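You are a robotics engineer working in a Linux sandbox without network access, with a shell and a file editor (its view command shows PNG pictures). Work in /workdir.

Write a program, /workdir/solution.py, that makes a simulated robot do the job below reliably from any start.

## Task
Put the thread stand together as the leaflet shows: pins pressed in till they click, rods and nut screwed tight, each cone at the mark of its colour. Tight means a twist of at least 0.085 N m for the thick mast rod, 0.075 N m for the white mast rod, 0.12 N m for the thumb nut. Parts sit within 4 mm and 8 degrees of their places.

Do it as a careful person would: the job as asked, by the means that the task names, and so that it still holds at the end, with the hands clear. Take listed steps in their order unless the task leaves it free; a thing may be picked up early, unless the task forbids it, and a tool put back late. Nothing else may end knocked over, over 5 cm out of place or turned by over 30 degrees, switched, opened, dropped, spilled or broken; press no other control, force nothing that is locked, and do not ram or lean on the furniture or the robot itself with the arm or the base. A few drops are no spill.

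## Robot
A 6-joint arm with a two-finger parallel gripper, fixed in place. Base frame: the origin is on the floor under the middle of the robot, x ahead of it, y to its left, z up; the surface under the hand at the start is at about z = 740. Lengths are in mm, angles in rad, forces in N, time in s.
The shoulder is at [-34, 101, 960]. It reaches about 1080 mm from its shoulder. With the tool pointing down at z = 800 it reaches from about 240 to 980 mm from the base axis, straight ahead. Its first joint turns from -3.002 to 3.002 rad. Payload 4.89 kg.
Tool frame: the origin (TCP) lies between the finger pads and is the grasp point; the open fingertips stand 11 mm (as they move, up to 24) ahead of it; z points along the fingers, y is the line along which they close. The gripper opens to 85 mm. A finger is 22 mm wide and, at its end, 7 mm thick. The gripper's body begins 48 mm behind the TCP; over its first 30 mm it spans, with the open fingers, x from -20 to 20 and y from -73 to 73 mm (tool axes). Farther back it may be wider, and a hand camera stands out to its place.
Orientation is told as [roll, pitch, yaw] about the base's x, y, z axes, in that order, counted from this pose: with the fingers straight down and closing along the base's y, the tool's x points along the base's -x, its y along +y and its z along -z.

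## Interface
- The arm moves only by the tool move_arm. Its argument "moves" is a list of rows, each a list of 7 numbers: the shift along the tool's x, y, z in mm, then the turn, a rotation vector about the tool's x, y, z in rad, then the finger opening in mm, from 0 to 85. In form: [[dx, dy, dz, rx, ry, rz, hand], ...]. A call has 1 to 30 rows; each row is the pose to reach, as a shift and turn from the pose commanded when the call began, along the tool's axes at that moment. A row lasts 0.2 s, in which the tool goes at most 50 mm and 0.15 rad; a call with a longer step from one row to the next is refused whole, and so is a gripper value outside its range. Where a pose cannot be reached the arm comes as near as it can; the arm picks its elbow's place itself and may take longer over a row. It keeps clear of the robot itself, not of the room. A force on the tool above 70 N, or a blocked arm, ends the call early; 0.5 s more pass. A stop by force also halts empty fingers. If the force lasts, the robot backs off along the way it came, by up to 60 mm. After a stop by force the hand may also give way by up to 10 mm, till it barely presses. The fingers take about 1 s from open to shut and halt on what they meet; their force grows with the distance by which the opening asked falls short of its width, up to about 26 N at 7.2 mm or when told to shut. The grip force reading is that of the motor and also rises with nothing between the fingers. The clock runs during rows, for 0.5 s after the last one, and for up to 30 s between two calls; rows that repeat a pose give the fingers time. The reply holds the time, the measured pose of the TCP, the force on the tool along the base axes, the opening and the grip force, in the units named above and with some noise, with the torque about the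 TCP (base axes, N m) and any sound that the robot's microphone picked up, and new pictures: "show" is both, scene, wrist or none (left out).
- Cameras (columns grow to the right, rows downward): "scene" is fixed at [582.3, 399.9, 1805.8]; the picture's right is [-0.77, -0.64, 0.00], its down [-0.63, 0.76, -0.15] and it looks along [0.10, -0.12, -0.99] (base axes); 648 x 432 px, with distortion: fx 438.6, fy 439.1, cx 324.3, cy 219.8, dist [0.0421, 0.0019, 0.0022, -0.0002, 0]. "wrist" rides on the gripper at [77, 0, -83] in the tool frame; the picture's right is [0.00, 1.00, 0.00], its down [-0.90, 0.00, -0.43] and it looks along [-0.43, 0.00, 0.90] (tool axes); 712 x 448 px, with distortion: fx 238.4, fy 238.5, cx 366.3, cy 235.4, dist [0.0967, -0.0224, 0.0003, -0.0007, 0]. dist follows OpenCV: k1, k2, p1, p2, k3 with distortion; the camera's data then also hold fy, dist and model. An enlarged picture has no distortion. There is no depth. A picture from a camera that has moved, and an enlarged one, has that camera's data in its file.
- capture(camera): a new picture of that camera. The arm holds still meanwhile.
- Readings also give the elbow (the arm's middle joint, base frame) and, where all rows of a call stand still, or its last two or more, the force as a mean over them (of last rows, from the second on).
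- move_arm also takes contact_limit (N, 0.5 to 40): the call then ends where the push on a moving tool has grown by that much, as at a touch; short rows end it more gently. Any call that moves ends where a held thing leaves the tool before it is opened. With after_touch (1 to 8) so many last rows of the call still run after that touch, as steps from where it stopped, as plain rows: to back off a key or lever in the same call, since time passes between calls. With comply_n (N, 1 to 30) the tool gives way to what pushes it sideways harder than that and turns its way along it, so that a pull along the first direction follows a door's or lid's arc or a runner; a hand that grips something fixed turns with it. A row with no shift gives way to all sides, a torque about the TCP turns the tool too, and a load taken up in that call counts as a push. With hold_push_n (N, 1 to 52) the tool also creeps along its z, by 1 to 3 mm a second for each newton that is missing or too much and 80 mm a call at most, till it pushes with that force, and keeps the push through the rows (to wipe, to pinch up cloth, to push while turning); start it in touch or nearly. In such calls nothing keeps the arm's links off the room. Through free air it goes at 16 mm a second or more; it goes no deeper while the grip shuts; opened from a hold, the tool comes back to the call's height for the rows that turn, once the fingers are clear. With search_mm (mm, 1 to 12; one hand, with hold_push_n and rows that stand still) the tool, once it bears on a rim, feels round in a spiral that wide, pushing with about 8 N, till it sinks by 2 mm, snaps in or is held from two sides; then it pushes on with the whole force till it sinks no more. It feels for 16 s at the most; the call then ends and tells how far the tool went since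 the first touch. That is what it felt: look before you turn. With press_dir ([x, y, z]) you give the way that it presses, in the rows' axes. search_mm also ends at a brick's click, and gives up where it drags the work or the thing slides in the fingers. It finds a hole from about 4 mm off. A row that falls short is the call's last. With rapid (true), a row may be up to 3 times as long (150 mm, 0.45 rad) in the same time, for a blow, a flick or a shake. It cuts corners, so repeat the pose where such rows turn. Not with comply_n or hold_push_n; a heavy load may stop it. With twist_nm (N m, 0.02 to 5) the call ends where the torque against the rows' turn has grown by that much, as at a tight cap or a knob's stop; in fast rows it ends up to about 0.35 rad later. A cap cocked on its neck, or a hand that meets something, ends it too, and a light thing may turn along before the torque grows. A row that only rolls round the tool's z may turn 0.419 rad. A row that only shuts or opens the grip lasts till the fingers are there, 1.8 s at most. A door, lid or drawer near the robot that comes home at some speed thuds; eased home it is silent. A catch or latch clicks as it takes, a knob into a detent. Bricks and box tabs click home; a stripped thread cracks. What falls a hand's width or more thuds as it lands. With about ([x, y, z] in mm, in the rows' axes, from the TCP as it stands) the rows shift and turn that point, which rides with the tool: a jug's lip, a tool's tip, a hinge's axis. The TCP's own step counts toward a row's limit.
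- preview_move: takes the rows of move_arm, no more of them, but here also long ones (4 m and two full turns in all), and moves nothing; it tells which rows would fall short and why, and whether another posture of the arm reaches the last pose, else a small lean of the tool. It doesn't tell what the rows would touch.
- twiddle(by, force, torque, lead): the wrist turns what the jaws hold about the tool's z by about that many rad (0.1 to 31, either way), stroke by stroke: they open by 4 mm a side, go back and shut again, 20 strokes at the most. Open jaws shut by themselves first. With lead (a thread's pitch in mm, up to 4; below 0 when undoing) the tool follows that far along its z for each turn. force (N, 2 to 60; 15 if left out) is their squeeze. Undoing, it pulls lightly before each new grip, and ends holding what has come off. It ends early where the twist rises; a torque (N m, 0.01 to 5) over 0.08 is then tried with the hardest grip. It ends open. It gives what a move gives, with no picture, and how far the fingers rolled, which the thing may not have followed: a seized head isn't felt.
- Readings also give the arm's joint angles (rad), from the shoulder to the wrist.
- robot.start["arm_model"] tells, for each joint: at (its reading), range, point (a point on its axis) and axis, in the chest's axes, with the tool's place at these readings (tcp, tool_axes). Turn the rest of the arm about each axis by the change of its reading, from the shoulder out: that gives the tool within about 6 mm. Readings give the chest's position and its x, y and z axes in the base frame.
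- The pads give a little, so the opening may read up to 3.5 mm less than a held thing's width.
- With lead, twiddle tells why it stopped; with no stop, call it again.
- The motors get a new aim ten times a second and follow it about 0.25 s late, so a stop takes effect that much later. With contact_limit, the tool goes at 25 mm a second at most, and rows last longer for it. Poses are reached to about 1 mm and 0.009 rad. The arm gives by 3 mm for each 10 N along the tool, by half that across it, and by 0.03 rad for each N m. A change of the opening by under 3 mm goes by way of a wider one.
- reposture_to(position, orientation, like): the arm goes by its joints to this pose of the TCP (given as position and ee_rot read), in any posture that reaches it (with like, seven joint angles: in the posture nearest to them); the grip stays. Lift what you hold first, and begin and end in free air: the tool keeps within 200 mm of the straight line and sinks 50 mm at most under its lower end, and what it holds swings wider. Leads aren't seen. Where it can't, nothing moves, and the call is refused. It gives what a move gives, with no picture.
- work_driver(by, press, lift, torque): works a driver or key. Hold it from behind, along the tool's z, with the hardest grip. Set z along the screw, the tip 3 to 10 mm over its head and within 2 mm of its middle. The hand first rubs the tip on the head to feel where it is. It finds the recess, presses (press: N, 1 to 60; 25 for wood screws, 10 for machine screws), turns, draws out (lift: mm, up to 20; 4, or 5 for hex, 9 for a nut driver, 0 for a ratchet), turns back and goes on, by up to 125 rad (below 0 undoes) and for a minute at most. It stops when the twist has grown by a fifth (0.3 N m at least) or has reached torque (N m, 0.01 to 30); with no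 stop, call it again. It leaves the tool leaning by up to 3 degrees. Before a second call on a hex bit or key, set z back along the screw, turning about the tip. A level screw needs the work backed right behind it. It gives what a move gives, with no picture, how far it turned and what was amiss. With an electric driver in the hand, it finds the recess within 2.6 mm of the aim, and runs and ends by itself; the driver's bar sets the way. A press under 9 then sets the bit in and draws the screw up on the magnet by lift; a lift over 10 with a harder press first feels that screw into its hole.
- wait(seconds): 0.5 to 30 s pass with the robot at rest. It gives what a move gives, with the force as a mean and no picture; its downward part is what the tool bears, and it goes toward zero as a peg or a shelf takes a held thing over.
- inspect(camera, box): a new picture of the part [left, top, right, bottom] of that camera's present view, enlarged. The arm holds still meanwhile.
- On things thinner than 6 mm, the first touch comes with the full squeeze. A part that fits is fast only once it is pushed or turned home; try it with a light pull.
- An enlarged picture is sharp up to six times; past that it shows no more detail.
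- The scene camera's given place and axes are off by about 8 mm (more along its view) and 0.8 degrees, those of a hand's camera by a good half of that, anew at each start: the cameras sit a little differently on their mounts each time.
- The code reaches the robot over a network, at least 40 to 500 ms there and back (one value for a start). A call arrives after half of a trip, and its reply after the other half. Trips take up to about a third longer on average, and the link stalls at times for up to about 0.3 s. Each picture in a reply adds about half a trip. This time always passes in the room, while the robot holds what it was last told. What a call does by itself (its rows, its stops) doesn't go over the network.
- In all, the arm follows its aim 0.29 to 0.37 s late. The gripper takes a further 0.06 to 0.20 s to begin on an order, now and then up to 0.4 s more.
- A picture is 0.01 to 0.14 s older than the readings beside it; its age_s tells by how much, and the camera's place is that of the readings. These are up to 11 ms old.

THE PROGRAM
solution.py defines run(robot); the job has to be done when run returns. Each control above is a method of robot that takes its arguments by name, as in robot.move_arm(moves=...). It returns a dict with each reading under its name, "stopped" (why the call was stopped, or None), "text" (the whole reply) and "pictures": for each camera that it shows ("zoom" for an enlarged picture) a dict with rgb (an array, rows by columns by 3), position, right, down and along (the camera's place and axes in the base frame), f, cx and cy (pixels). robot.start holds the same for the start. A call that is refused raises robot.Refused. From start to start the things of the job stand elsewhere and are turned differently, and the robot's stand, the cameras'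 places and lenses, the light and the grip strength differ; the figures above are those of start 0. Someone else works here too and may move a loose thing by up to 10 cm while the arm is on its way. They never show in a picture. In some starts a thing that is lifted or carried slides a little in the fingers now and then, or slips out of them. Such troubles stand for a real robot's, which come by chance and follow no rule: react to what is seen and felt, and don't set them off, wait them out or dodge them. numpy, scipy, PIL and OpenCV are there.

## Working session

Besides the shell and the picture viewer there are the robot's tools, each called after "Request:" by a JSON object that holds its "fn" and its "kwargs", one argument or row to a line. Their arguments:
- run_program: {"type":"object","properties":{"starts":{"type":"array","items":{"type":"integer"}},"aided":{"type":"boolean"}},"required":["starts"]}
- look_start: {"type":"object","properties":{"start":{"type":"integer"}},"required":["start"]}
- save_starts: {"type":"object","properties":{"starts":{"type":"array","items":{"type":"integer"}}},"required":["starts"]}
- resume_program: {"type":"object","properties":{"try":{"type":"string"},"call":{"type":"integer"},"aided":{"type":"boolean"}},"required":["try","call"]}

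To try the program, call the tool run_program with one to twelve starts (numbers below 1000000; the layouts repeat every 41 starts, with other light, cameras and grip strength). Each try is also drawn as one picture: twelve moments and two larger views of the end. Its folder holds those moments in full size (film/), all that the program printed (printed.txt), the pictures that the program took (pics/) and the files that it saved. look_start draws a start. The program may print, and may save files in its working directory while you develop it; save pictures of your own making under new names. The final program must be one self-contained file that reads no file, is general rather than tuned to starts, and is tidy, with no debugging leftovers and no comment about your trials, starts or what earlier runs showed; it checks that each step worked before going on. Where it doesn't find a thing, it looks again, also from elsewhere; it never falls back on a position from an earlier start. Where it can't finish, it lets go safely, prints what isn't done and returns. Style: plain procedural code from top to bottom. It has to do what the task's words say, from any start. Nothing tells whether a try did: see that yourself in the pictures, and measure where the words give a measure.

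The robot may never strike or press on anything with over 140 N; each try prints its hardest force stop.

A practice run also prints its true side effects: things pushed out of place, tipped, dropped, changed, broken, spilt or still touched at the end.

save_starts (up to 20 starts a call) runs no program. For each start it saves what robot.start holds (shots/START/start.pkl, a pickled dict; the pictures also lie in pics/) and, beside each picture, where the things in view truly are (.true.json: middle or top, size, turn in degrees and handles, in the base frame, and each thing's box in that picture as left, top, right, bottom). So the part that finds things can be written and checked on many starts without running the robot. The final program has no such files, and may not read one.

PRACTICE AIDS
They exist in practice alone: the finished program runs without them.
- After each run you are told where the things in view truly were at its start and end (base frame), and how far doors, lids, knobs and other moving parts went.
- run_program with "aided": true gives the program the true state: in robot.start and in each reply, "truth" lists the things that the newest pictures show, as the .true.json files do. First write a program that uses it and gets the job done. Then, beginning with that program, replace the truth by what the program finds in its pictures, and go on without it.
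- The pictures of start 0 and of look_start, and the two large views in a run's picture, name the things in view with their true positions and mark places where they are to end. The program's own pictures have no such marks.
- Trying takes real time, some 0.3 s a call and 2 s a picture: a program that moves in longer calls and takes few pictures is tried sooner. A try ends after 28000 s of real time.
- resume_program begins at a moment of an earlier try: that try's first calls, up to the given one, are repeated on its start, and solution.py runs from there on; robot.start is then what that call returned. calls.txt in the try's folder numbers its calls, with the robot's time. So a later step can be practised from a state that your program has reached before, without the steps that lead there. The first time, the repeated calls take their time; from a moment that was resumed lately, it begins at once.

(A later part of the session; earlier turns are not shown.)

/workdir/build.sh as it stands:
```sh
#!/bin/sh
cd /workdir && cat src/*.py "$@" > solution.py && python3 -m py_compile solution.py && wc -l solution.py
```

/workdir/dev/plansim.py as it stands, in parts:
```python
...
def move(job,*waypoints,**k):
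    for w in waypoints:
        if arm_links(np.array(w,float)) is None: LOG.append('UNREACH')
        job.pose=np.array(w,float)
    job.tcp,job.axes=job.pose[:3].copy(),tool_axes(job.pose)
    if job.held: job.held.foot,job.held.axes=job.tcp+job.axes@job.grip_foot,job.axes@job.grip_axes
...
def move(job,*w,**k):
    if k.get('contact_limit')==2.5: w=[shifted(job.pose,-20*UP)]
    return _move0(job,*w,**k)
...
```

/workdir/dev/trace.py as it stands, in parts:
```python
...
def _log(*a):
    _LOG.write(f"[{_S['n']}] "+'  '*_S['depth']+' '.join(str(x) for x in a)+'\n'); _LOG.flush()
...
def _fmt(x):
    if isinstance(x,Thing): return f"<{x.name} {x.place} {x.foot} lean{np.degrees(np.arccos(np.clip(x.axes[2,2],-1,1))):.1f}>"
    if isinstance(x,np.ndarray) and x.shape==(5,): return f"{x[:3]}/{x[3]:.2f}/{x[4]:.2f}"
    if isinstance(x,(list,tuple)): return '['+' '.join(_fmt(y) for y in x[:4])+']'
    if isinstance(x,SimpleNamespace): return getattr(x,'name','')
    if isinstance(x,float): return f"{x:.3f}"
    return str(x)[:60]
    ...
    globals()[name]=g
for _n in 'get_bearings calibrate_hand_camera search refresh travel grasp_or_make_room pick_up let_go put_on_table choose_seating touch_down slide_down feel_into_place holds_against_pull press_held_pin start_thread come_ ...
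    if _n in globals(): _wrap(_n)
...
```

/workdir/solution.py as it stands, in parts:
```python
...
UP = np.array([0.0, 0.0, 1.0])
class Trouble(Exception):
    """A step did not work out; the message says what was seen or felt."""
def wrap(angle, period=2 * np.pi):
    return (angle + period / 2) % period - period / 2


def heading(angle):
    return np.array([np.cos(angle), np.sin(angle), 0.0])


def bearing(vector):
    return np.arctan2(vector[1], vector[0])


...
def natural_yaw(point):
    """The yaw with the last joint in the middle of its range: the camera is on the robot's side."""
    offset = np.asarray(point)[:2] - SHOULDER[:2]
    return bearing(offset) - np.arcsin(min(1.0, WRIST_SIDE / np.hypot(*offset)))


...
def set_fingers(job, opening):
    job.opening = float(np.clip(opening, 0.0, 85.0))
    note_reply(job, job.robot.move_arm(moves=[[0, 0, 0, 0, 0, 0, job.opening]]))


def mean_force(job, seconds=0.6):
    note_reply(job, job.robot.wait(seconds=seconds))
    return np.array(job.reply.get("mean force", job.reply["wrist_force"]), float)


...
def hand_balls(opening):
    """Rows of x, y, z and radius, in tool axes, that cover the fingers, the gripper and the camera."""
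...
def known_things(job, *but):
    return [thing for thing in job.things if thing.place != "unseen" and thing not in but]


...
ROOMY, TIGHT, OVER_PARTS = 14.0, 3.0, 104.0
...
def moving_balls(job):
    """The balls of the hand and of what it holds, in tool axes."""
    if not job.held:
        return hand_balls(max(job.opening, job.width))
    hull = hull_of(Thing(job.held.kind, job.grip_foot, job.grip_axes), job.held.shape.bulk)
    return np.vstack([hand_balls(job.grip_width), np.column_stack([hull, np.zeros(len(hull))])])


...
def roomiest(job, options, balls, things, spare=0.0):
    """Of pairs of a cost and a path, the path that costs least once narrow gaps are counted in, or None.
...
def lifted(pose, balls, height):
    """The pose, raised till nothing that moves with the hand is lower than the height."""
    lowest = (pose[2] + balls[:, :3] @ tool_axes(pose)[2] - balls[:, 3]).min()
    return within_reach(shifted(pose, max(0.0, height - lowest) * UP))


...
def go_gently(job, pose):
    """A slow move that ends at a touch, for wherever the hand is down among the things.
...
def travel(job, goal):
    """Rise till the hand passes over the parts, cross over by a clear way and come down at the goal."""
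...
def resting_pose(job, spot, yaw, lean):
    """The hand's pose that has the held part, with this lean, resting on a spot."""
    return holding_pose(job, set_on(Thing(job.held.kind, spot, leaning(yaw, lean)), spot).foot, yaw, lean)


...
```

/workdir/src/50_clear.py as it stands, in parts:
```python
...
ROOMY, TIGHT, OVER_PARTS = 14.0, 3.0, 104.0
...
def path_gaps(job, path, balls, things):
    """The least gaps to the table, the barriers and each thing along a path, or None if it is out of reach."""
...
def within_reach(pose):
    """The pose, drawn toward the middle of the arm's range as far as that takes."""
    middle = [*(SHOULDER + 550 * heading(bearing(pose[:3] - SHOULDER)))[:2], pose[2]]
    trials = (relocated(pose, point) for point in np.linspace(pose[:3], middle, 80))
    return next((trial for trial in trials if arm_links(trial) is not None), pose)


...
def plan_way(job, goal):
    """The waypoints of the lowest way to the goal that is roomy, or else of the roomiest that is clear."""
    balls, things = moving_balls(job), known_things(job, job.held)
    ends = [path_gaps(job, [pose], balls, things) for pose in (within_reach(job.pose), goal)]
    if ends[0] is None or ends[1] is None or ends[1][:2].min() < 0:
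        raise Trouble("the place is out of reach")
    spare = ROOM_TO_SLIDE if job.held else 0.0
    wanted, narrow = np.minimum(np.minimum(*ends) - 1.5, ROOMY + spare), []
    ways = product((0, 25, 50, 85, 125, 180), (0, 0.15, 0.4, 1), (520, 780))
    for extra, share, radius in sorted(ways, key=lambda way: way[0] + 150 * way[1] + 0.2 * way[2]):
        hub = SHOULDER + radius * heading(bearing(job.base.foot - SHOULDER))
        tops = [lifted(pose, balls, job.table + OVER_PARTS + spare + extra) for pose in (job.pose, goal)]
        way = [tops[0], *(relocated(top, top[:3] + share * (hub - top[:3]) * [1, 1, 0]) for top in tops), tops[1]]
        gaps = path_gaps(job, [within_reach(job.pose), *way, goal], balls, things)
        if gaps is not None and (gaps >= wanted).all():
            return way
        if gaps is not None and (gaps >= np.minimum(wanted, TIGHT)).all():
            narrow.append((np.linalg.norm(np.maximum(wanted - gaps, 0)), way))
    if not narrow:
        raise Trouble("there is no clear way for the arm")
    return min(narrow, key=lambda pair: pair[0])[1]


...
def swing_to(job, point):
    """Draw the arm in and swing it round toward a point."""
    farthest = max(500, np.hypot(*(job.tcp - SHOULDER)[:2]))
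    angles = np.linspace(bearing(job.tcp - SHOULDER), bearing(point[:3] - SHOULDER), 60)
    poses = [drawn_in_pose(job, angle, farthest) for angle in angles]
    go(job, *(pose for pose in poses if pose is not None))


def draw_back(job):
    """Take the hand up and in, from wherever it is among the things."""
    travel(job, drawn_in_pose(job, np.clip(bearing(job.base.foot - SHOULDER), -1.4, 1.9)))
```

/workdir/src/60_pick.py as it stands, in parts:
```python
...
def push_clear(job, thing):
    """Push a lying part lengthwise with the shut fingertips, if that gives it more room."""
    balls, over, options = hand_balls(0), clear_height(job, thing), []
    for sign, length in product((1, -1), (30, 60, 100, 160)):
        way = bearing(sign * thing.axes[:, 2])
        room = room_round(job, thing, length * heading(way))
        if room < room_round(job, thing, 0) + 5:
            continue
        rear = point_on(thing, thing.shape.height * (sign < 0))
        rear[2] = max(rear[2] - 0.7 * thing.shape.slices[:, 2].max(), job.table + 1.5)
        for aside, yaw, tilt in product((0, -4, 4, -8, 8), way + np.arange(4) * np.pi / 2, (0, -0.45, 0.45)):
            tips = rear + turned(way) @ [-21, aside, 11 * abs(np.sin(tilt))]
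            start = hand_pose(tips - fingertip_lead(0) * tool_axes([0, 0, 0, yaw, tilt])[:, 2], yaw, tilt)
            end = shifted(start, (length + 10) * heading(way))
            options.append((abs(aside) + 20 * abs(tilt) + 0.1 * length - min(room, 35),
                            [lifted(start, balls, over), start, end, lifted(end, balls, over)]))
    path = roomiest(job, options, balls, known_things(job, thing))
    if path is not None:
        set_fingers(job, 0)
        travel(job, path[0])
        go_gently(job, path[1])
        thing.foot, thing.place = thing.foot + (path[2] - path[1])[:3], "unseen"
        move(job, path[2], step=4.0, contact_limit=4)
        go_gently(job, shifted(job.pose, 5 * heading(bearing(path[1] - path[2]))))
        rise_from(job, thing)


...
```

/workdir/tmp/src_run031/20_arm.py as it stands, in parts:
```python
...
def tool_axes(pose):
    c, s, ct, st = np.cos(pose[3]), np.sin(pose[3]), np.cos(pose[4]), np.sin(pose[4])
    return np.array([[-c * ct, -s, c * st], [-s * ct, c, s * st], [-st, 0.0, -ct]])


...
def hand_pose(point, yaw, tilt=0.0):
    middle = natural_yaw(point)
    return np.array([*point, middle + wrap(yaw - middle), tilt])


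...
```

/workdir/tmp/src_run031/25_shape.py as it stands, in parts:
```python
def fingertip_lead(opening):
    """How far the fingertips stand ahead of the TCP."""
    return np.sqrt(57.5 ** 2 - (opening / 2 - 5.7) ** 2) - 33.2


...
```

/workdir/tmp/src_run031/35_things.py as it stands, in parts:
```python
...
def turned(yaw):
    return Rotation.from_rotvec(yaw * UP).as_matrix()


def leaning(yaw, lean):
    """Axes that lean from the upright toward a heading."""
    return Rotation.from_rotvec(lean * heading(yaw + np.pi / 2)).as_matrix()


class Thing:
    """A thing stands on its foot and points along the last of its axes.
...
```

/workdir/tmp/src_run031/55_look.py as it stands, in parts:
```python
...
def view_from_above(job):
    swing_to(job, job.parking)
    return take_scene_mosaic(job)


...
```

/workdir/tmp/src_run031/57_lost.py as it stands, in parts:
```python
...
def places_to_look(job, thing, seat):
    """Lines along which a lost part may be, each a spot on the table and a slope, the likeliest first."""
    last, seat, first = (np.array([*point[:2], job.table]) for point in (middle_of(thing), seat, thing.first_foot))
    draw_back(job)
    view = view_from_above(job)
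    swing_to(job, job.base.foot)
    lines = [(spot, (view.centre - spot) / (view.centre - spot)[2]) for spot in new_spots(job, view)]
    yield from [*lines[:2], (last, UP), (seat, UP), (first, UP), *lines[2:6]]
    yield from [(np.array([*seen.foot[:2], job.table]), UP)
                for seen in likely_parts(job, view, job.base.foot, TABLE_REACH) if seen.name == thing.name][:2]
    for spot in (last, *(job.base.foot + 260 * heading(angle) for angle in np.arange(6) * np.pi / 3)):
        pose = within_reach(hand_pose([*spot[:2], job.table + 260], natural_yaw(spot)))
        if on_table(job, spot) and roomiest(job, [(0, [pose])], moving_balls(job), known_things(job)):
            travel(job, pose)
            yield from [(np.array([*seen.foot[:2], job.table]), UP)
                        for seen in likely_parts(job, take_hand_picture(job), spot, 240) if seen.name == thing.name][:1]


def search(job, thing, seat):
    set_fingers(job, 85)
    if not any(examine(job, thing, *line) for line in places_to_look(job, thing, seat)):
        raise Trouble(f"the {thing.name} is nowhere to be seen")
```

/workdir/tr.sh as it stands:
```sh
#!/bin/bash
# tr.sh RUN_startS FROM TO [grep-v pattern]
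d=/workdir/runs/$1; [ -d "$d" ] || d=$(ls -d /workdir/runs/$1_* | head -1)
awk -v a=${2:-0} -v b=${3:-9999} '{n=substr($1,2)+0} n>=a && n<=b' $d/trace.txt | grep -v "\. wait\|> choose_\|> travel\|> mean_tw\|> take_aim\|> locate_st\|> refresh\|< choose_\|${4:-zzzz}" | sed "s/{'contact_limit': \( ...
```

```bash
cd /workdir && sed -i 's/check_stand bring_nearer far_parts/check_stand bring_nearer far_parts push_clear/; s/for y in x\[:4\])/for y in x[:5])/' dev/trace.py && cat > dev/placer.py <<'EOF'


# ======== practice: lay some parts down close beside the base or the block
_P={'done':set(),'rng':None}
_seat_part0=seat_part
def seat_part(job,step):
    th=job.held
    if _P['rng'] is None: _P['rng']=np.random.default_rng(int(abs(job.robot.start['pictures']['scene']['position'][0])*100)+SEED)
    rng=_P['rng']
    if id(th) not in _P['done'] and th.kind in KINDS:
        _P['done'].add(id(th))
        if rng.random()<CHANCE:
            r=th.shape.slices[:,2].max(); balls,others=np.vstack([moving_balls(job),hand_balls(job.grip_width+6)]),known_things(job,th); options=[]
            mode=rng.choice(['base','base','rack','on'])
            for _ in range(60):
                a=rng.uniform(0,2*np.pi); gap=rng.uniform(3,9); s=rng.choice([-1,1])
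                if mode=='base': spot=job.base.foot+(92+r+gap)*heading(a); yaw=a+s*np.pi/2
                elif mode=='on': spot=job.base.foot+rng.uniform(25,60)*heading(a)+16*UP; yaw=rng.uniform(0,7)
                else: spot=job.rack.foot+job.rack.axes@[rng.uniform(-90,90),s*(25+r+gap),0]; yaw=bearing(job.rack.axes[:,0])+rng.choice([0,np.pi])
                yaw=natural_yaw(spot)+wrap(yaw-natural_yaw(spot))
                for h in (3,10,18,26):
                    pose=resting_pose(job,spot+h*UP-(0.2*th.shape.height)*heading(yaw),yaw,1.08)
                    options.append((h*3+rng.random()*10,[lifted(pose,balls,job.table+OVER_PARTS),pose]))
            path=roomiest(job,options,balls,others)
            if path is not None:
                travel(job,path[0]); go_gently(job,path[1]); _log('NOTE laid',mode)
                job.held=None; th.place='unseen'; set_fingers(job,job.grip_width+6); mean_force(job,1.5); go_gently(job,path[0])
                raise Trouble(f"the {th.name} slipped out of the fingers")
    return _seat_part0(job,step)
EOF
./build.sh dev/trace.py && cat dev/placer.py >> solution.py && echo "SEED=1; CHANCE=0.5; KINDS=['pin','holder','thick rod','white rod','nut','cone']" >> solution.py && python3 -c "import ast;ast.parse(open('solution.py').read())"
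```

```text
2118 solution.py
```

Request:
{"fn": "run_program", "kwargs": {
  "starts": [35,36,19,8],
  "aided": true
}}

```text
start 35: the program ran to its end; ended at 2375 s after 1122 calls; force stops 0; side effects: none; picture: runs/032_start35/film.png
truly, at the start (base frame, mm): thread stand base middle [603.0, -173.0, 754.0], turned -90.0 degrees; cone holder middle [910.0, -295.0, 758.0], turned 124.0 degrees; red thread cone middle [1024.0, -252.0, 782.0], turned 72.0 degrees; cone holder middle [861.0, -39.0, 758.0], turned 24.0 degrees; green thread cone middle [826.0, -310.0, 782.0], turned -125.0 degrees; cone holder middle [753.0, -116.0, 758.0], turned -2.0 degrees; blue thread cone middle [886.0, -161.0, 782.0], turned -69.0 degrees; thread guide ring middle [408.0, -303.0, 746.0], turned -62.0 degrees; spool pin middle [547.0, -339.0, 780.0], turned -151.0 degrees; spool pin middle [568.0, -379.0, 780.0], turned -151.0 degrees; spool pin middle [590.0, -418.0, 780.0], turned -151.0 degrees; thick mast rod middle [616.0, -466.0, 793.0], turned -151.0 degrees; white mast rod middle [643.0, -515.0, 793.0], turned -151.0 degrees; thumb nut middle [645.0, -590.0, 748.0], turned -148.0 degrees; pin block middle [595.0, -427.0, 750.0], turned -151.0 degrees
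truly, at the end (base frame, mm): thread stand base middle [603.0, -173.0, 754.0], turned -91.0 degrees; red thread cone middle [578.0, -127.0, 798.0], turned 42.0 degrees; cone holder middle [577.0, -217.0, 774.0], turned 62.0 degrees; green thread cone middle [577.0, -217.0, 798.0], turned -177.0 degrees; blue thread cone middle [656.0, -173.0, 798.0], turned -78.0 degrees; thread guide ring middle [603.0, -173.0, 923.0], turned -58.0 degrees; spool pin middle [576.0, -218.0, 780.0], turned 174.0 degrees; thick mast rod middle [603.0, -173.0, 805.0], turned -67.0 degrees; white mast rod middle [603.0, -173.0, 890.0], turned -62.0 degrees; thumb nut middle [603.0, -173.0, 937.0], turned -115.0 degrees; pin block middle [596.0, -427.0, 750.0], turned -151.0 degrees
truly, parts that move: pink kit box inner wall turns from 90 (shut) to 0 (open) degrees: 0 at the start, 0 to 0 on the way, 0 at the end; pink kit box right front ear turns from 90 (shut) to 0 (open) degrees: -0 at the start, -0 to -0 on the way, -0 at the end; pink kit box wall top turns from 90 (shut) to 0 (open) degrees: -0 at the start, -0 to -0 on the way, -0 at the end; pink kit box front wall turns from 90 (shut) to 0 (open) degrees: -0 at the start, -0 to -0 on the way, -0 at the end; pink kit box right side turns from 90 (shut) to 0 (open) degrees: -0 at the start, -0 to -0 on the way, -0 at the end; pink kit box left side turns from 90 (shut) to 0 (open) degrees: -0 at the start, -0 to -0 on the way, -0 at the end; pink kit box left front ear turns from 90 (shut) to 0 (open) degrees: -0 at the start, -0 to -0 on the way, -0 at the end; pink kit box right back ear turns from 90 (shut) to 0 (open) degrees: 0 at the start, 0 to 0 on the way, 0 at the end
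Trying again: the pin slipped out of the fingers.
Trying again: there is no room to grip the pin.
Trying again: the pin has to be gripped anew.
Trying again: the holder slipped out of the fingers.
Trying again: there is no room to grip the holder.
Trying again: the holder has to be gripped anew.
Trying again: the holder slipped out of the fingers.
Trying again: the holder has to be gripped anew.
Trying again: the green cone slipped out of the fingers.
Trying again: the red cone slipped out of the fingers.
Trying again: the red cone has to be gripped anew.
The thread stand is assembled.

start 36: the program ran to its end; ended at 3647 s after 1519 calls; force stops 0; side effects: none; picture: runs/032_start36/film.png
truly, at the start (base frame, mm): thread stand base middle [755.0, 293.0, 754.0], turned -115.0 degrees; cone holder middle [555.0, 368.0, 758.0], turned 171.0 degrees; red thread cone middle [903.0, 557.0, 782.0], turned 110.0 degrees; cone holder middle [564.0, 201.0, 758.0], turned 146.0 degrees; green thread cone middle [947.0, 440.0, 782.0], turned -6.0 degrees; cone holder middle [626.0, 617.0, 758.0], turned -178.0 degrees; blue thread cone middle [715.0, 517.0, 782.0], turned 40.0 degrees; thread guide ring middle [507.0, 92.0, 746.0], turned -44.0 degrees; spool pin middle [652.0, 156.0, 780.0], turned -112.0 degrees; spool pin middle [694.0, 140.0, 780.0], turned -112.0 degrees; spool pin middle [736.0, 123.0, 780.0], turned -112.0 degrees; thick mast rod middle [787.0, 103.0, 793.0], turned -112.0 degrees; white mast rod middle [838.0, 82.0, 793.0], turned -112.0 degrees; thumb nut middle [736.0, 54.0, 748.0], turned -100.0 degrees; pin block middle [745.0, 119.0, 750.0], turned -112.0 degrees; pink kit box right front ear middle [590.0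, -123.0, 741.0], turned to -0.0 degrees (shut 90.0, open 0.0)
truly, at the end (base frame, mm): thread stand base middle [755.0, 293.0, 754.0], turned -115.0 degrees; red thread cone middle [749.0, 345.0, 798.0], turned 48.0 degrees; green thread cone middle [713.0, 263.0, 798.0], turned 91.0 degrees; blue thread cone middle [802.0, 271.0, 798.0], turned 84.0 degrees; thread guide ring middle [754.0, 293.0, 923.0], turned 35.0 degrees; spool pin middle [750.0, 345.0, 780.0], turned -147.0 degrees; thick mast rod middle [755.0, 293.0, 805.0], turned -28.0 degrees; white mast rod middle [755.0, 293.0, 890.0], turned -25.0 degrees; thumb nut middle [755.0, 293.0, 937.0], turned -116.0 degrees; pin block middle [745.0, 119.0, 750.0], turned -112.0 degrees; pink kit box right front ear middle [590.0, -123.0, 741.0], turned to -0.0 degrees (shut 90.0, open 0.0)
truly, parts that move: pink kit box right front ear turns from 90 (shut) to 0 (open) degrees: -0 at the start, -0 to -0 on the way, -0 at the end; pink kit box right side turns from 90 (shut) to 0 (open) degrees: -0 at the start, -0 to -0 on the way, -0 at the end; pink kit box inner wall turns from 90 (shut) to 0 (open) degrees: 0 at the start, 0 to 0 on the way, 0 at the end; pink kit box wall top turns from 90 (shut) to 0 (open) degrees: -0 at the start, -0 to -0 on the way, -0 at the end; pink kit box left front ear turns from 90 (shut) to 0 (open) degrees: -0 at the start, -0 to -0 on the way, -0 at the end; pink kit box front wall turns from 90 (shut) to 0 (open) degrees: -0 at the start, -0 to -0 on the way, -0 at the end; pink kit box right back ear turns from 90 (shut) to 0 (open) degrees: 0 at the start, 0 to 0 on the way, 0 at the end; pink kit box left side turns from 90 (shut) to 0 (open) degrees: -0 at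 the start, -0 to -0 on the way, -0 at the end
Trying again: the pin slipped out of the fingers.
Trying again: there is no room to grip the pin.
Trying again: the pin has to be gripped anew.
Trying again: the pin slipped out of the fingers.
Trying again: there is no room to grip the pin.
Trying again: the pin has to be gripped anew.
Trying again: the holder slipped out of the fingers.
Trying again: the holder has to be gripped anew.
Trying again: the holder slipped out of the fingers.
Trying again: there is no room to grip the holder.
Trying again: the holder has to be gripped anew.
Trying again: the blue cone slipped out of the fingers.
Trying again: the blue cone has to be gripped anew.
Trying again: the green cone slipped out of the fingers.
Trying again: the green cone has to be gripped anew.
Trying again: the red cone slipped out of the fingers.
The thread stand is assembled.

start 19: the program ran to its end; ended at 2227 s after 902 calls; force stops 0; side effects: none; picture: runs/032_start19/film.png
truly, at the start (base frame, mm): thread stand base middle [278.0, 636.0, 754.0], turned -72.0 degrees; cone holder middle [107.0, 891.0, 758.0], turned -166.0 degrees; red thread cone middle [218.0, 936.0, 782.0], turned 138.0 degrees; cone holder middle [230.0, 832.0, 758.0], turned -58.0 degrees; green thread cone middle [335.0, 825.0, 782.0], turned 99.0 degrees; cone holder middle [303.0, 919.0, 758.0], turned -68.0 degrees; blue thread cone middle [86.0, 755.0, 782.0], turned 94.0 degrees; thread guide ring middle [268.0, 345.0, 746.0], turned -8.0 degrees; spool pin middle [379.0, 477.0, 780.0], turned -60.0 degrees; spool pin middle [418.0, 500.0, 780.0], turned -60.0 degrees; spool pin middle [457.0, 522.0, 780.0], turned -60.0 degrees; thick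 mast rod middle [504.0, 550.0, 793.0], turned -60.0 degrees; white mast rod middle [552.0, 578.0, 793.0], turned -60.0 degrees; thumb nut middle [547.0, 439.0, 748.0], turned -88.0 degrees
truly, at the end (base frame, mm): thread stand base middle [279.0, 637.0, 754.0], turned -71.0 degrees; red thread cone middle [239.0, 670.0, 798.0], turned 179.0 degrees; green thread cone middle [269.0, 584.0, 798.0], turned 95.0 degrees; blue thread cone middle [328.0, 654.0, 798.0], turned 73.0 degrees; thread guide ring middle [279.0, 637.0, 923.0], turned 80.0 degrees; thick mast rod middle [279.0, 637.0, 805.0], turned -171.0 degrees; white mast rod middle [279.0, 637.0, 890.0], turned 30.0 degrees; thumb nut middle [259.0, 749.0, 748.0], turned -104.0 degrees; pin block middle [465.0, 527.0, 750.0], turned -60.0 degrees; thread stand leaflet middle [613.0, 854.0, 873.0], turned -54.0 degrees
truly, parts that move: pink kit box right side turns from 90 (shut) to 0 (open) degrees: -0 at the start, -0 to -0 on the way, -0 at the end; pink kit box right front ear turns from 90 (shut) to 0 (open) degrees: -0 at the start, -0 to -0 on the way, -0 at the end; pink kit box inner wall turns from 90 (shut) to 0 (open) degrees: 0 at the start, 0 to 0 on the way, 0 at the end; pink kit box wall top turns from 90 (shut) to 0 (open) degrees: -0 at the start, -0 to -0 on the way, -0 at the end; pink kit box front wall turns from 90 (shut) to 0 (open) degrees: -0 at the start, -0 to -0 on the way, -0 at the end
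Trying again: the thick rod slipped out of the fingers.
Trying again: the thick rod has to be gripped anew.
Trying again: the thick rod is not where it was seen.
Trying again: the thick rod has to be gripped anew.
Trying again: the pin slipped out of the fingers.
Trying again: there is no room to grip the pin.
Trying again: the pin has to be gripped anew.
Trying again: the pin slipped out of the fingers.
Trying again: there is no room to grip the pin.
Trying again: the holder slipped out of the fingers.
Trying again: the holder has to be gripped anew.
Trying again: the nut slipped out of the fingers.
Trying again: there is no clear way for the arm.
Trying again: there is no clear way for the arm.
Trying again: there is no clear way for the arm.
Trying again: there is no clear way for the arm.
Trying again: there is no clear way for the arm.
Trying again: there is no clear way for the arm.
Trying again: there is no clear way for the arm.
Trying again: there is no clear way for the arm.
Stopped: there is no clear way for the arm. Not done: nut.
Trying again: there is no clear way for the arm.
Trying again: there is no clear way for the arm.
The hand could not be taken clear: there is no clear way for the arm.

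start 8: the program ran to its end; ended at 1704 s after 688 calls; force stops 0; side effects: none; picture: runs/032_start8/film.png
truly, at the start (base frame, mm): thread stand base middle [565.0, -235.0, 754.0], turned 72.0 degrees; cone holder middle [916.0, -320.0, 758.0], turned 47.0 degrees; red thread cone middle [798.0, -297.0, 782.0], turned -105.0 degrees; cone holder middle [866.0, -227.0, 758.0], turned 108.0 degrees; green thread cone middle [777.0, -438.0, 782.0], turned -23.0 degrees; cone holder middle [773.0, -82.0, 758.0], turned -156.0 degrees; blue thread cone middle [753.0, -165.0, 782.0], turned 122.0 degrees; thread guide ring middle [354.0, -360.0, 746.0], turned -165.0 degrees; spool pin middle [517.0, -427.0, 780.0], turned -158.0 degrees; spool pin middle [534.0, -468.0, 780.0], turned -158.0 degrees; spool pin middle [550.0, -510.0, 780.0], turned -158.0 degrees; thick mast rod middle [571.0, -561.0, 793.0], turned -158.0 degrees; white mast rod middle [591.0, -612.0, 793.0], turned -158.0 degrees; thumb nut middle [554.0, -693.0, 748.0], turned -171.0 degrees
truly, at the end (base frame, mm): thread stand base middle [565.0, -235.0, 754.0], turned 72.0 degrees; cone holder middle [916.0, -320.0, 758.0], turned 47.0 degrees; red thread cone middle [798.0, -297.0, 782.0], turned -105.0 degrees; cone holder middle [866.0, -227.0, 758.0], turned 108.0 degrees; green thread cone middle [777.0, -438.0, 782.0], turned -23.0 degrees; cone holder middle [773.0, -82.0, 758.0], turned -156.0 degrees; blue thread cone middle [753.0, -165.0, 782.0], turned 122.0 degrees; thread guide ring middle [354.0, -360.0, 746.0], turned -165.0 degrees; spool pin middle [576.0, -285.0, 780.0], turned -122.0 degrees; spool pin middle [604.0, -200.0, 780.0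], turned -101.0 degrees; spool pin middle [498.0, -466.0, 744.0], turned -155.0 degrees; thick mast rod middle [565.0, -235.0, 805.0], turned 93.0 degrees; white mast rod middle [591.0, -613.0, 793.0], turned -158.0 degrees; thumb nut middle [554.0, -693.0, 748.0], turned -171.0 degrees
truly, parts that move: pink kit box inner wall turns from 90 (shut) to 0 (open) degrees: 0 at the start, 0 to 0 on the way, 0 at the end; pink kit box wall top turns from 90 (shut) to 0 (open) degrees: -0 at the start, -0 to -0 on the way, -0 at the end; pink kit box front wall turns from 90 (shut) to 0 (open) degrees: -0 at the start, -0 to -0 on the way, -0 at the end
Trying again: the thick rod slipped out of the fingers.
Trying again: the thick rod has to be gripped anew.
Trying again: the pin slipped out of the fingers.
Trying again: there is no room to grip the pin.
Trying again: the pin has to be gripped anew.
Trying again: the pin slipped out of the fingers.
Trying again: there is no room to grip the pin.
Trying again: there is no room to grip the pin.
Trying again: there is no room to grip the pin.
Trying again: there is no room to grip the pin.
Trying again: there is no room to grip the pin.
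Trying again: there is no room to grip the pin.
Trying again: there is no room to grip the pin.
Trying again: there is no room to grip the pin.
Stopped: there is no room to grip the pin. Not done: pin, holder, holder, holder, red cone, green cone, blue cone, white rod, ring, nut.
```

```bash
cd /workdir; python3 summ.py 032 | sed 's/the //g; s/NOTE //g; s/DROP.*{/{/' | cut -c1-260; ./tr.sh 032_start19 850 9999 | head -70
```

```text
== 032_start8
   29 thick rod: laid base !44 thick rod slipped out of fingers {('thick mast rod', 504.0, -145.0, 749.0, 90)}
   47 thick rod: search 1 spots found(lean90 true-est=[-0.2  0.2  0.2] ttilt=90 ) putdown@89 [p44 mv-1.1,-1.5 lean0.9 err-0.4,2.3 tilt1] !98 thick rod has to be gripped anew
   240 pin: laid base !255 pin slipped out of fingers {('spool pin', 550.0, -510.0, 780.0, 0), ('spool pin', 661.0, -283.0, 744.0
   258 pin: search 2 spots found(lean90 true-est=[-0.5  0.3  0.1] ttilt=90 ) !291 there is no room to grip pin
   291 pin: search 2 spots no no found(lean90 true-est=[-0.2  0.5  0.4] ttilt=90 ) putdown@344 !354 pin has to be gripped anew
   422 pin: laid rack !438 pin slipped out of fingers {('spool pin', 604.0, -200.0, 780.0, 1), ('spool pin', 576.0, -285.0, 780.0
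   441 pin: search 2 spots found(lean90 true-est=[-0.7  0.9  0.5] ttilt=90 ) !467 there is no room to grip pin
   467 pin: search 2 spots found(lean90 true-est=[-0.7  0.8  0.2] ttilt=90 ) !493 there is no room to grip pin
   493 pin: search 2 spots no no found(lean90 true-est=[-0.6  0.8  0.1] ttilt=90 ) !531 there is no room to grip pin
   531 pin: search 2 spots found(lean90 true-est=[-0.7  0.8  0.5] ttilt=90 ) !557 there is no room to grip pin
   557 pin: search 2 spots found(lean90 true-est=[-0.7  0.8  0.2] ttilt=90 ) !583 there is no room to grip pin
   583 pin: search 2 spots found(lean90 true-est=[-0.6  0.8  0. ] ttilt=90 ) !609 there is no room to grip pin
   609 pin: search 2 spots found(lean90 true-est=[-0.6  0.7  0.2] ttilt=90 ) !635 there is no room to grip pin
   635 pin: search 2 spots found(lean90 true-est=[-0.8  0.8  0.4] ttilt=90 ) !661 there is no room to grip pin
   661 pin: search 2 spots found(lean90 true-est=[-0.7  0.8  0.3] ttilt=90 ) !687 there is no room to grip pin
== 032_start19
   29 thick rod: laid base !44 thick rod slipped out of fingers {('thick mast rod', 239.0, 538.0, 749.0, 90)}
   47 thick rod: search 1 spots found(lean90 true-est=[0.6 0.4 0.3] ttilt=90 ) putdown@82 [p40 mv0.5,0.9 lean4.4 err4.4,12.2 tilt23] !91 thick rod has to be gripped anew
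   91 thick rod: !95 thick rod is not where it was seen
   95 thick rod: search 3 spots found(lean90 true-est=[0.3 0.4 0.7] ttilt=90 ) putdown@129 !138 thick rod has to be gripped anew
   240 pin: laid base !255 pin slipped out of fingers {('spool pin', 418.0, 500.0, 780.0, 0), ('spool pin', 457.0, 522.0, 780.0, 0), ('
   258 pin: search 3 spots found(lean90 true-est=[0.8 0.1 0.5] ttilt=90 ) !291 there is no room to grip pin
   291 pin: search 3 spots found(lean90 true-est=[1.  0.2 0.3] ttilt=90 ) putdown@327 [p107 mv2.6,-1.8 lean0.3 err-2.4,1.7 tilt0] !337 pin has to be gripped anew
   408 pin: laid base !423 pin slipped out of fingers {('spool pin', 240.0, 671.0, 780.0, 0), ('spool pin', 263.0, 534.0, 744.0, 90), (
   426 pin: search 1 spots found(lean90 true-est=[1.  0.3 0.4] ttilt=90 ) !459 there is no room to grip pin
   459 pin: search 2 spots found(lean90 true-est=[0.3 0.1 0.8] ttilt=90 ) 0.1 2.8c
   586 holder: laid rack !605 holder slipped out of fingers {('cone holder', 269.0, 585.0, 774.0, 0), ('cone holder', 239.0, 670.0, 774.0,
   608 holder: search 4 spots found(lean98 true-est=[0.3 0.  0.9] ttilt=98 ) putdown@644 !653 holder has to be gripped anew
   683 blue cone: rimq0.37 15.2
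   839 ring: [p233 mv3.0,0.0 lean1.1 err-1.6,0.0 tilt0] -0.7 15.3
   869 nut: laid base !890 nut slipped out of fingers {('thumb nut', 259.0, 749.0, 748.0, 0)}
   893 nut: search !894 there is no clear way for arm
   894 nut: search !895 there is no clear way for arm
   895 nut: search !896 there is no clear way for arm
   896 nut: search !897 there is no clear way for arm
   897 nut: search !898 there is no clear way for arm
   898 nut: search !899 there is no clear way for arm
   899 nut: search !900 there is no clear way for arm
   900 nut: search !901 there is no clear way for arm
   901 nut: search !902 there is no clear way for arm
== 032_start35
   29 thick rod: [p21 mv-0.1,8.4 lean0.9 err-0.4,0.8 tilt0] -0.9 5.5
   147 pin: laid base !161 pin slipped out of fingers {('spool pin', 699.0, -217.0, 744.0, 90), ('spool pin', 568.0, -378.0, 780.
   164 pin: search 2 spots found(lean90 true-est=[-0.5 -0.3  0.2] ttilt=90 ) !197 there is no room to grip pin
   197 pin: search 2 spots found(lean90 true-est=[-0.4 -0.6  0.4] ttilt=90 ) putdown@234 !243 pin has to be gripped anew
   280 pin: [p72 mv2.1,8.8 lean6.0 err-1.9,9.8 tilt1] -10.8 3.6
   350 holder: laid base !367 holder slipped out of fingers {('cone holder', 910.0, -295.0, 758.0, 0), ('cone holder', 671.0, -263.0
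   370 holder: search 1 spots found(lean98 true-est=[-0.4 -0.9  0.5] ttilt=98 ) !404 there is no room to grip holder
   404 holder: search 1 spots found(lean98 true-est=[ 0.1 -0.8  0.8] ttilt=98 ) putdown@439 !449 holder has to be gripped anew
   482 holder: laid base !501 holder slipped out of fingers {('cone holder', 577.0, -127.0, 774.0, 0), ('cone holder', 910.0, -295.0, 7
   504 holder: search 2 spots found(lean99 true-est=[-0.2 -0.4  1.1] ttilt=98 ) putdown@538 !547 holder has to be gripped anew
   612 green cone: {('green thread cone', 827.0, -309.0, 782.0, 0)} !626 green cone slipped out of fingers
   626 green cone: search 3 spots no no found(lean0 true-est=[-0.2 -0.6 -0.1] ttilt=0 ) [p192 mv-0.1,4.5 lean0.2 err-0.4,-1.3 tilt0] rimq0.0 14.9
   684 blue cone: rimq0.47 14.6
   707 red cone: laid rack !721 red cone slipped out of fingers {('red thread cone', 505.0, -370.0, 762.0, 94)}
   724 red cone: search 4 spots found(lean94 true-est=[-0.2 -1.4 -0.2] ttilt=94 ) putdown@758 [p223 mv2.2,-0.5 lean96.9 err-1.5,1.4 tilt95] !767 red cone has to be gripped anew
   912 ring: [p242 mv3.3,0.1 lean1.0 err-0.6,-0.1 tilt0] -0.4 8.2
== 032_start36
   205 pin: laid base !219 pin slipped out of fingers {('spool pin', 675.0, 234.0, 744.0, 90), ('spool pin', 736.0, 123.0, 780.0, 0), (
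   222 pin: search 2 spots found(lean90 true-est=[ 0.8 -0.1 -0.3] ttilt=90 ) !255 there is no room to grip pin
   255 pin: search 2 spots found(lean90 true-est=[ 1.3 -0.2  0.1] ttilt=90 ) putdown@290 [p62 mv2.6,-1.5 lean0.6 err-2.8,1.6 tilt1] !299 pin has to be gripped anew
   332 pin: laid on !348 pin slipped out of fingers {('spool pin', 736.0, 123.0, 780.0, 0), ('spool pin', 750.0, 345.0, 780.0, 0), ('
   351 pin: search 3 spots no no no found(lean93 true-est=[ 0.6 -0.4  1.2] ttilt=90 ) !421 there is no room to grip pin
   421 pin: search 3 spots found(lean90 true-est=[ 0.6 -0.  -0. ] ttilt=90 ) putdown@457 !466 pin has to be gripped anew
   535 holder: laid base !553 holder slipped out of fingers {('cone holder', 626.0, 617.0, 758.0, 0), ('cone holder', 555.0, 368.0, 758.0,
   556 holder: search 3 spots found(lean98 true-est=[0.9 0.  0.2] ttilt=98 ) putdown@594 [p155 mv-4.1,-3.7 lean2.1 err5.4,6.4 tilt5] !603 holder has to be gripped anew
   665 holder: laid base !686 holder slipped out of fingers {('cone holder', 863.0, 332.0, 754.0, 98), ('cone holder', 749.0, 345.0, 774.0
   689 holder: search 4 spots found(lean95 true-est=[1.1 1.  0.7] ttilt=98 ) !723 there is no room to grip holder
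   723 holder: search 4 spots found(lean96 true-est=[0.8 0.4 0.5] ttilt=98 ) putdown@763 !772 holder has to be gripped anew
   803 blue cone: laid base !818 blue cone slipped out of fingers {('blue thread cone', 879.0, 225.0, 762.0, 94)}
   821 blue cone: search 5 spots found(lean94 true-est=[ 0.7 -0.1 -0.2] ttilt=94 ) putdown@855 !864 blue cone has to be gripped anew
   864 blue cone: rimq0.27 14.0
   886 green cone: laid on !902 green cone slipped out of fingers {('green thread cone', 707.0, 318.0, 778.0, 94)}
   905 green cone: search 2 spots found(lean95 true-est=[ 1. -0. -0.] ttilt=94 ) putdown@942 !952 green cone has to be gripped anew
   952 green cone: [p276 mv-0.9,2.7 lean0.3 err-0.3,0.9 tilt0] rimq0.0 15.5
   976 red cone: laid base !992 red cone slipped out of fingers {('red thread cone', 830.0, 391.0, 762.0, 94)}
   995 red cone: search 3 spots found(lean94 true-est=[ 0.8  0.6 -0.3] ttilt=94 ) 15.4
[850] m 19 L6 p=[273.0 343.4 878.8] F=[-0.2 0.1 -0.1] w=26.1 
[851] m 15 p=[279.5 641.0 1012.0] F=[0.5 -0.1 -0.4] w=26.1 
[852] confirm pic 232 <base done [278.9 636. 740.1] lean0.0> q=0.76 moved=[-0.1 -0.1 0. ] true-est=[ 0.1 1. -0.1] ttilt=0
[853] INHAND pic 233 ring q0 0.61 q 0.61 moved [3. 0.5 0. ] lean 1.1 true-est [-1.6 -0.2 0. ] tilt 0
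[853] > feel_into_place ring
[854] RIM pic 234 q=0.92 seen-model [-0.1 -0.1 0. ] model true-est=[0.1 1.1 0.9] ttilt=0
[854] > gauge_grip [278.8 635.8 937.1] 1.392
[854] > touch_down [271.4 637.2 937.1] 1.392 14
[855] m 11 L4 p=[273.1 644.6 966.2] F=[0.0 -0.2 -1.1] w=26.1 
[856] m 19 L3 p=[273.3 644.6 963.6] F=[-0.8 -1.0 0.3] w=26.1 TOUCH r7
[856] < touch_down -0.738 4s
[857] m 3 p=[273.2 644.6 967.8] F=[0.3 -0.2 -0.3] w=26.1 
[858] m 4 L6 p=[280.2 643.1 975.6] F=[-0.3 -0.4 -1.2] w=26.1 
[858] < gauge_grip True 6s
[858] > touch_down [278.8 635.8 937.1] 1.392 15
[859] m 2 p=[280.3 643.6 978.9] F=[0.2 0.9 -0.6] w=26.1 
[860] m 2 p=[280.3 643.6 979.0] F=[0.7 -0.5 -1.5] w=26.1 
[861] m 16 L3 p=[280.2 643.5 963.6] F=[-1.1 0.6 -0.7] w=26.1 
[862] m 16 L3 p=[280.0 643.2 948.3] F=[-0.2 -0.1 -0.2] w=26.1 
[862] < touch_down 15.300 6s
[862] > follow_chamfer 929.060
[862] > slide_down ring
[864] m 5 L6 p=[280.4 644.0 943.0] F=[-0.8 -1.9 1.1] w=26.1 
[866] m 2 p=[280.4 643.8 942.7] F=[0.1 -1.7 -0.7] w=26.1 
[866] < slide_down True 5s
[866] < feel_into_place True 19s
[866] > let_go seated
[867] m 1 p=[280.4 643.8 942.7] F=[0.06 -0.06 -0.15] w=34.8 
[868] m 7 L6 p=[280.1 642.8 972.2] F=[-0.8 -1.0 0.4] w=34.8 
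[868] < seat_part None 29s
[868] > check_seated ring
[869] confirm pic 235 <ring seated [278.6 635.8 917.1] lean0.0> q=0.60 moved=[-0.3 -0.1 0. ] true-est=[ 0.4 1.2 -0.1] ttilt=0
[869] < do_step None 41s
[869] > do_step nut
[869] > pick_up <nut loose [546.8 438.9 740.1] lean0.0>
[870] m 1 p=[280.6 642.8 972.2] F=[0.02 -0.03 0.06] w=45.8 
[870] > grasp_or_make_room <nut loose [546.8 438.9 740.1] lean0.0>
[870] < grasp_or_make_room [0.528 0.000 0 0 46] 0s
[871] m 2 p=[272.7 619.3 972.6] F=[0.1 -0.3 -0.1] w=45.8 
[872] m 10 p=[498.2 446.4 952.3] F=[0.5 1.0 -0.7] w=45.8 
[873] m 5 p=[547.3 438.6 950.6] F=[0.5 0.1 0.7] w=45.8 
[874] m 18 L6 p=[546.0 438.3 865.4] F=[0.5 1.0 -0.2] w=45.8 
[875] confirm pic 236 <nut loose [546.8 438.8 740.1] lean0.0> q=0.75 moved=[-0. -0.1 0. ] true-est=[ 0.2 0.2 -0.1] ttilt=0
[876] confirm pic 237 <nut loose [546.5 438.8 740.1] lean0.0> q=0.84 moved=[-0.3 0. 0. ] true-est=[ 0.5 0.2 -0.1] ttilt=0
[876] > grasp_or_make_room <nut loose [546.5 438.8 740.1] lean0.0>
[876] < grasp_or_make_room [0.528 0.000 0 0 46] 0s
[877] m 16 L6 p=[547.8 438.3 793.5] F=[-0.2 -0.2 0.3] w=45.8 
[878] confirm pic 238 <nut loose [546.5 438.7 740.1] lean0.0> q=0.97 moved=[-0. -0.1 0. ] true-est=[ 0.5 0.3 -0.1] ttilt=0
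[879] m 7 L4 p=[546.6 437.3 768.1] F=[-1.0 0.1 -0.7] w=45.8 
[880] m 1 p=[546.6 437.3 768.1] F=[0.06 -0.02 -0.08] w=25.7 
[881] m 6 L6 p=[546.5 437.9 792.8] F=[-0.1 -0.7 -0.5] w=25.7 
[882] m 24 L6 p=[547.0 437.8 906.5] F=[-0.2 0.3 -0.7] w=25.7 
[883] m 8 p=[453.1 558.9 904.3] F=[-0.3 0.5 0.8] w=25.7 
[884] m 14 p=[300.1 745.1 898.7] F=[0.4 -1.1 0.0] w=25.7 
[885] m 2 p=[289.9 750.0 898.1] F=[-0.3 0.9 0.7] w=25.7 
[886] m 8 L6 p=[288.8 751.0 865.7] F=[-0.4 -0.2 -0.4] w=25.7 
[887] m 19 L6 p=[289.3 751.4 780.6] F=[-0.6 -0.1 -0.4] w=25.7 
[887] NOTE laid base
[888] m 1 p=[289.3 751.4 780.7] F=[0.11 -0.08 -0.14] w=31.7 
[890] m 19 L6 p=[289.7 749.6 866.2] F=[0.3 -0.5 -0.2] w=31.7 
[890] ! do_step the nut slipped out of the fingers
[893] DROP the nut slipped out of the fingers tcp [289.7 749.6 866.2] base [278.9 636. 740.1] {('thumb nut' 259.0 749.0 748.0 0)}
[893] > do_step nut
[893] > search <nut unseen [264.9 750.4 766.7] lean61.6> [278.9 635.9 841.1]
[894] m 1 p=[289.7 750.0 866.5] F=[-0.17 0.26 -0.01] w=85.0 
[894] ! travel there is no clear way for the arm
[894] ! search there is no clear way for the arm
[894] ! do_step there is no clear way for the arm
[894] > do_step nut
[894] > search <nut unseen [264.9 750.4 766.7] lean61.6> [278.9 635.9 841.1]
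```

```bash
cd /workdir && grep -n "push_clear\|NOTE laid\|> pick_up\|! pick_up" runs/032_start8/trace.txt | cut -c1-170 | tail -32; grep "SIGHTED <rack" runs/032_start8/trace.txt
```

```text
475:[335]   > pick_up <pin loose [ 594.9 -401.9  743.7] lean90.1>
512:[354]   > pick_up <pin loose [ 630.1 -395.7  740. ] lean0.1>
577:[387]   > pick_up <pin loose [ 534.4 -469.4  745. ] lean0.0>
643:[422]   > pick_up <pin loose [ 550.6 -510.7  745. ] lean0.0>
664:[435]   NOTE laid rack
698:[466]   > pick_up <pin loose [ 513.7 -498.5  743.6] lean90.1>
701:[467]       > push_clear <pin loose [ 513.7 -498.5  743.6] lean90.1>
703:[467]   ! pick_up there is no room to grip the pin
732:[492]   > pick_up <pin loose [ 513.7 -498.5  743.8] lean90.0>
735:[493]       > push_clear <pin loose [ 513.7 -498.5  743.8] lean90.0>
737:[493]   ! pick_up there is no room to grip the pin
786:[530]   > pick_up <pin loose [ 513.7 -498.4  743.9] lean89.9>
789:[531]       > push_clear <pin loose [ 513.7 -498.4  743.9] lean89.9>
791:[531]   ! pick_up there is no room to grip the pin
820:[556]   > pick_up <pin loose [ 513.7 -498.4  743.5] lean90.1>
823:[557]       > push_clear <pin loose [ 513.7 -498.4  743.5] lean90.1>
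825:[557]   ! pick_up there is no room to grip the pin
854:[582]   > pick_up <pin loose [ 513.7 -498.4  743.7] lean89.9>
857:[583]       > push_clear <pin loose [ 513.7 -498.4  743.7] lean89.9>
859:[583]   ! pick_up there is no room to grip the pin
888:[608]   > pick_up <pin loose [ 513.6 -498.4  743.9] lean89.8>
891:[609]       > push_clear <pin loose [ 513.6 -498.4  743.9] lean89.8>
893:[609]   ! pick_up there is no room to grip the pin
922:[634]   > pick_up <pin loose [ 513.6 -498.3  743.8] lean90.0>
925:[635]       > push_clear <pin loose [ 513.6 -498.3  743.8] lean90.0>
927:[635]   ! pick_up there is no room to grip the pin
956:[660]   > pick_up <pin loose [ 513.8 -498.4  743.7] lean90.2>
959:[661]       > push_clear <pin loose [ 513.8 -498.4  743.7] lean90.2>
961:[661]   ! pick_up there is no room to grip the pin
990:[686]   > pick_up <pin loose [ 513.7 -498.4  743.7] lean90.1>
993:[687]       > push_clear <pin loose [ 513.7 -498.4  743.7] lean90.1>
995:[687]   ! pick_up there is no room to grip the pin
[29]   SIGHTED <rack loose [ 553.2 -519.9  740. ] lean0.0> true-est=[ 0.8 -0.1  0. ] ttilt=0 tyaw=-158.0
```

```bash
cd /workdir && python3 - <<'EOF'
def sub(p,old,new):
    t=open(p).read(); assert t.count(old)==1,(p,old,t.count(old)); open(p,'w').write(t.replace(old,new))
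sub('src/57_lost.py','''    draw_back(job)
    view = view_from_above(job)
    swing_to(job, job.base.foot)
    lines''','''    view = view_from_above(job)
    swing_to(job, job.base.foot)
    lines''')
sub('src/57_lost.py','''def search(job, thing, seat):
    set_fingers(job, 85)
''','''def search(job, thing, seat):
    draw_back(job)
    set_fingers(job, 85)
''')
sub('src/50_clear.py','''        if gaps is not None and (gaps >= np.minimum(wanted, TIGHT)).all():
            narrow.append((np.linalg.norm(np.maximum(wanted - gaps, 0)), way))
''','''        if gaps is not None and (gaps >= np.minimum(wanted, 0)).all():
            crossing = path_gaps(job, way, balls, things)
            if (crossing >= np.minimum(wanted, TIGHT)).all():
                narrow.append((np.linalg.norm(np.maximum(wanted - [gaps, crossing], 0)), way))
''')
sub('src/60_pick.py','''        rear[2] = max(rear[2] - 0.7 * thing.shape.slices[:, 2].max(), job.table + 1.5)
        for aside, yaw, tilt in product((0, -4, 4, -8, 8), way + np.arange(4) * np.pi / 2, (0, -0.45, 0.45)):
            tips = rear + turned(way) @ [-21, aside, 11 * abs(np.sin(tilt))]
            start = hand_pose(tips - fingertip_lead(0) * tool_axes([0, 0, 0, yaw, tilt])[:, 2], yaw, tilt)
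''','''        rear[2] = max(rear[2] - 0.7 * thing.shape.slices[:, 2].max(), job.table + 1.5)
        for share, quarter, tilt in product((0, -0.5, 0.5, -1, 1), range(4), (0, -0.45, 0.45)):
            yaw, aside = way + quarter * np.pi / 2, share * (11 if quarter % 2 else 8)
            tips = rear + turned(way) @ [-21, aside, 11 * abs(np.sin(tilt))]
            start = hand_pose(tips - fingertip_lead(0) * tool_axes([0, 0, 0, yaw, tilt])[:, 2], yaw, tilt)
''')
EOF
./build.sh; python3 dev/lint.py; cat > tmp/t8.py <<'EOF'
import sys
exec(open('dev/plansim.py').read().split("if __name__")[0])
import glob
lay=[s for s in (8,49) if os.path.exists(f'tmp/lay/{s}.pkl')][0]
d=pickle.load(open(f'tmp/lay/{lay}.pkl','rb'))
job=SimpleNamespace(robot=SimpleNamespace(Refused=KeyError),held=None,opening=85.,width=85.,near=None,**{k:v for k,v in d.items() if k!='things'})
job.things=[Thing(*t) for t in d['things']]; job.base,job.rack=job.things[:2]
move(job,within_reach(hand_pose(job.base.foot+190*UP,natural_yaw(job.base.foot))))
print(job.rack.foot)
job.things=[t for t in job.things if t.kind not in('pin','thick rod')]
for gap in (28.4,29,30,32):
  for ang in (0,2,4.7,8):
    pin=Thing('pin',job.rack.foot+job.rack.axes@[-34.6,-gap,3.8],leaning(bearing(job.rack.axes[:,0])+np.pi+np.radians(ang),np.pi/2)); f=pin.foot.copy()
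    job.things.append(pin); push_clear(job,pin); job.things.pop(); print(gap,ang,(pin.foot-f).round())
EOF
python3 tmp/t8.py
```

```text
2021 solution.py
unused top: []
attrs never read: set()
long: []
[ 554.74 -520.79  739.9 ]
28.4 0 [-62. 158.   0.]
28.4 2 [-68. 156.   0.]
28.4 4.7 [-75. 153.   0.]
28.4 8 [-54.  96.   0.]
29 0 [-62. 158.   0.]
29 2 [-68. 156.   0.]
29 4.7 [-49.  99.   0.]
29 8 [-54.  96.   0.]
30 0 [-62. 158.   0.]
30 2 [-68. 156.   0.]
30 4.7 [-49.  99.   0.]
30 8 [-54.  96.   0.]
32 0 [-62. 158.   0.]
32 2 [-68. 156.   0.]
32 4.7 [-49.  99.   0.]
32 8 [-54.  96.   0.]
```

```bash
cd /workdir && ./build.sh dev/trace.py && cat dev/placer.py >> solution.py && echo "SEED=1; CHANCE=0.5; KINDS=['pin','holder','thick rod','white rod','nut','cone']" >> solution.py && python3 -c "import ast;ast.parse(open('solution.py').read())"
```

```text
2121 solution.py
```

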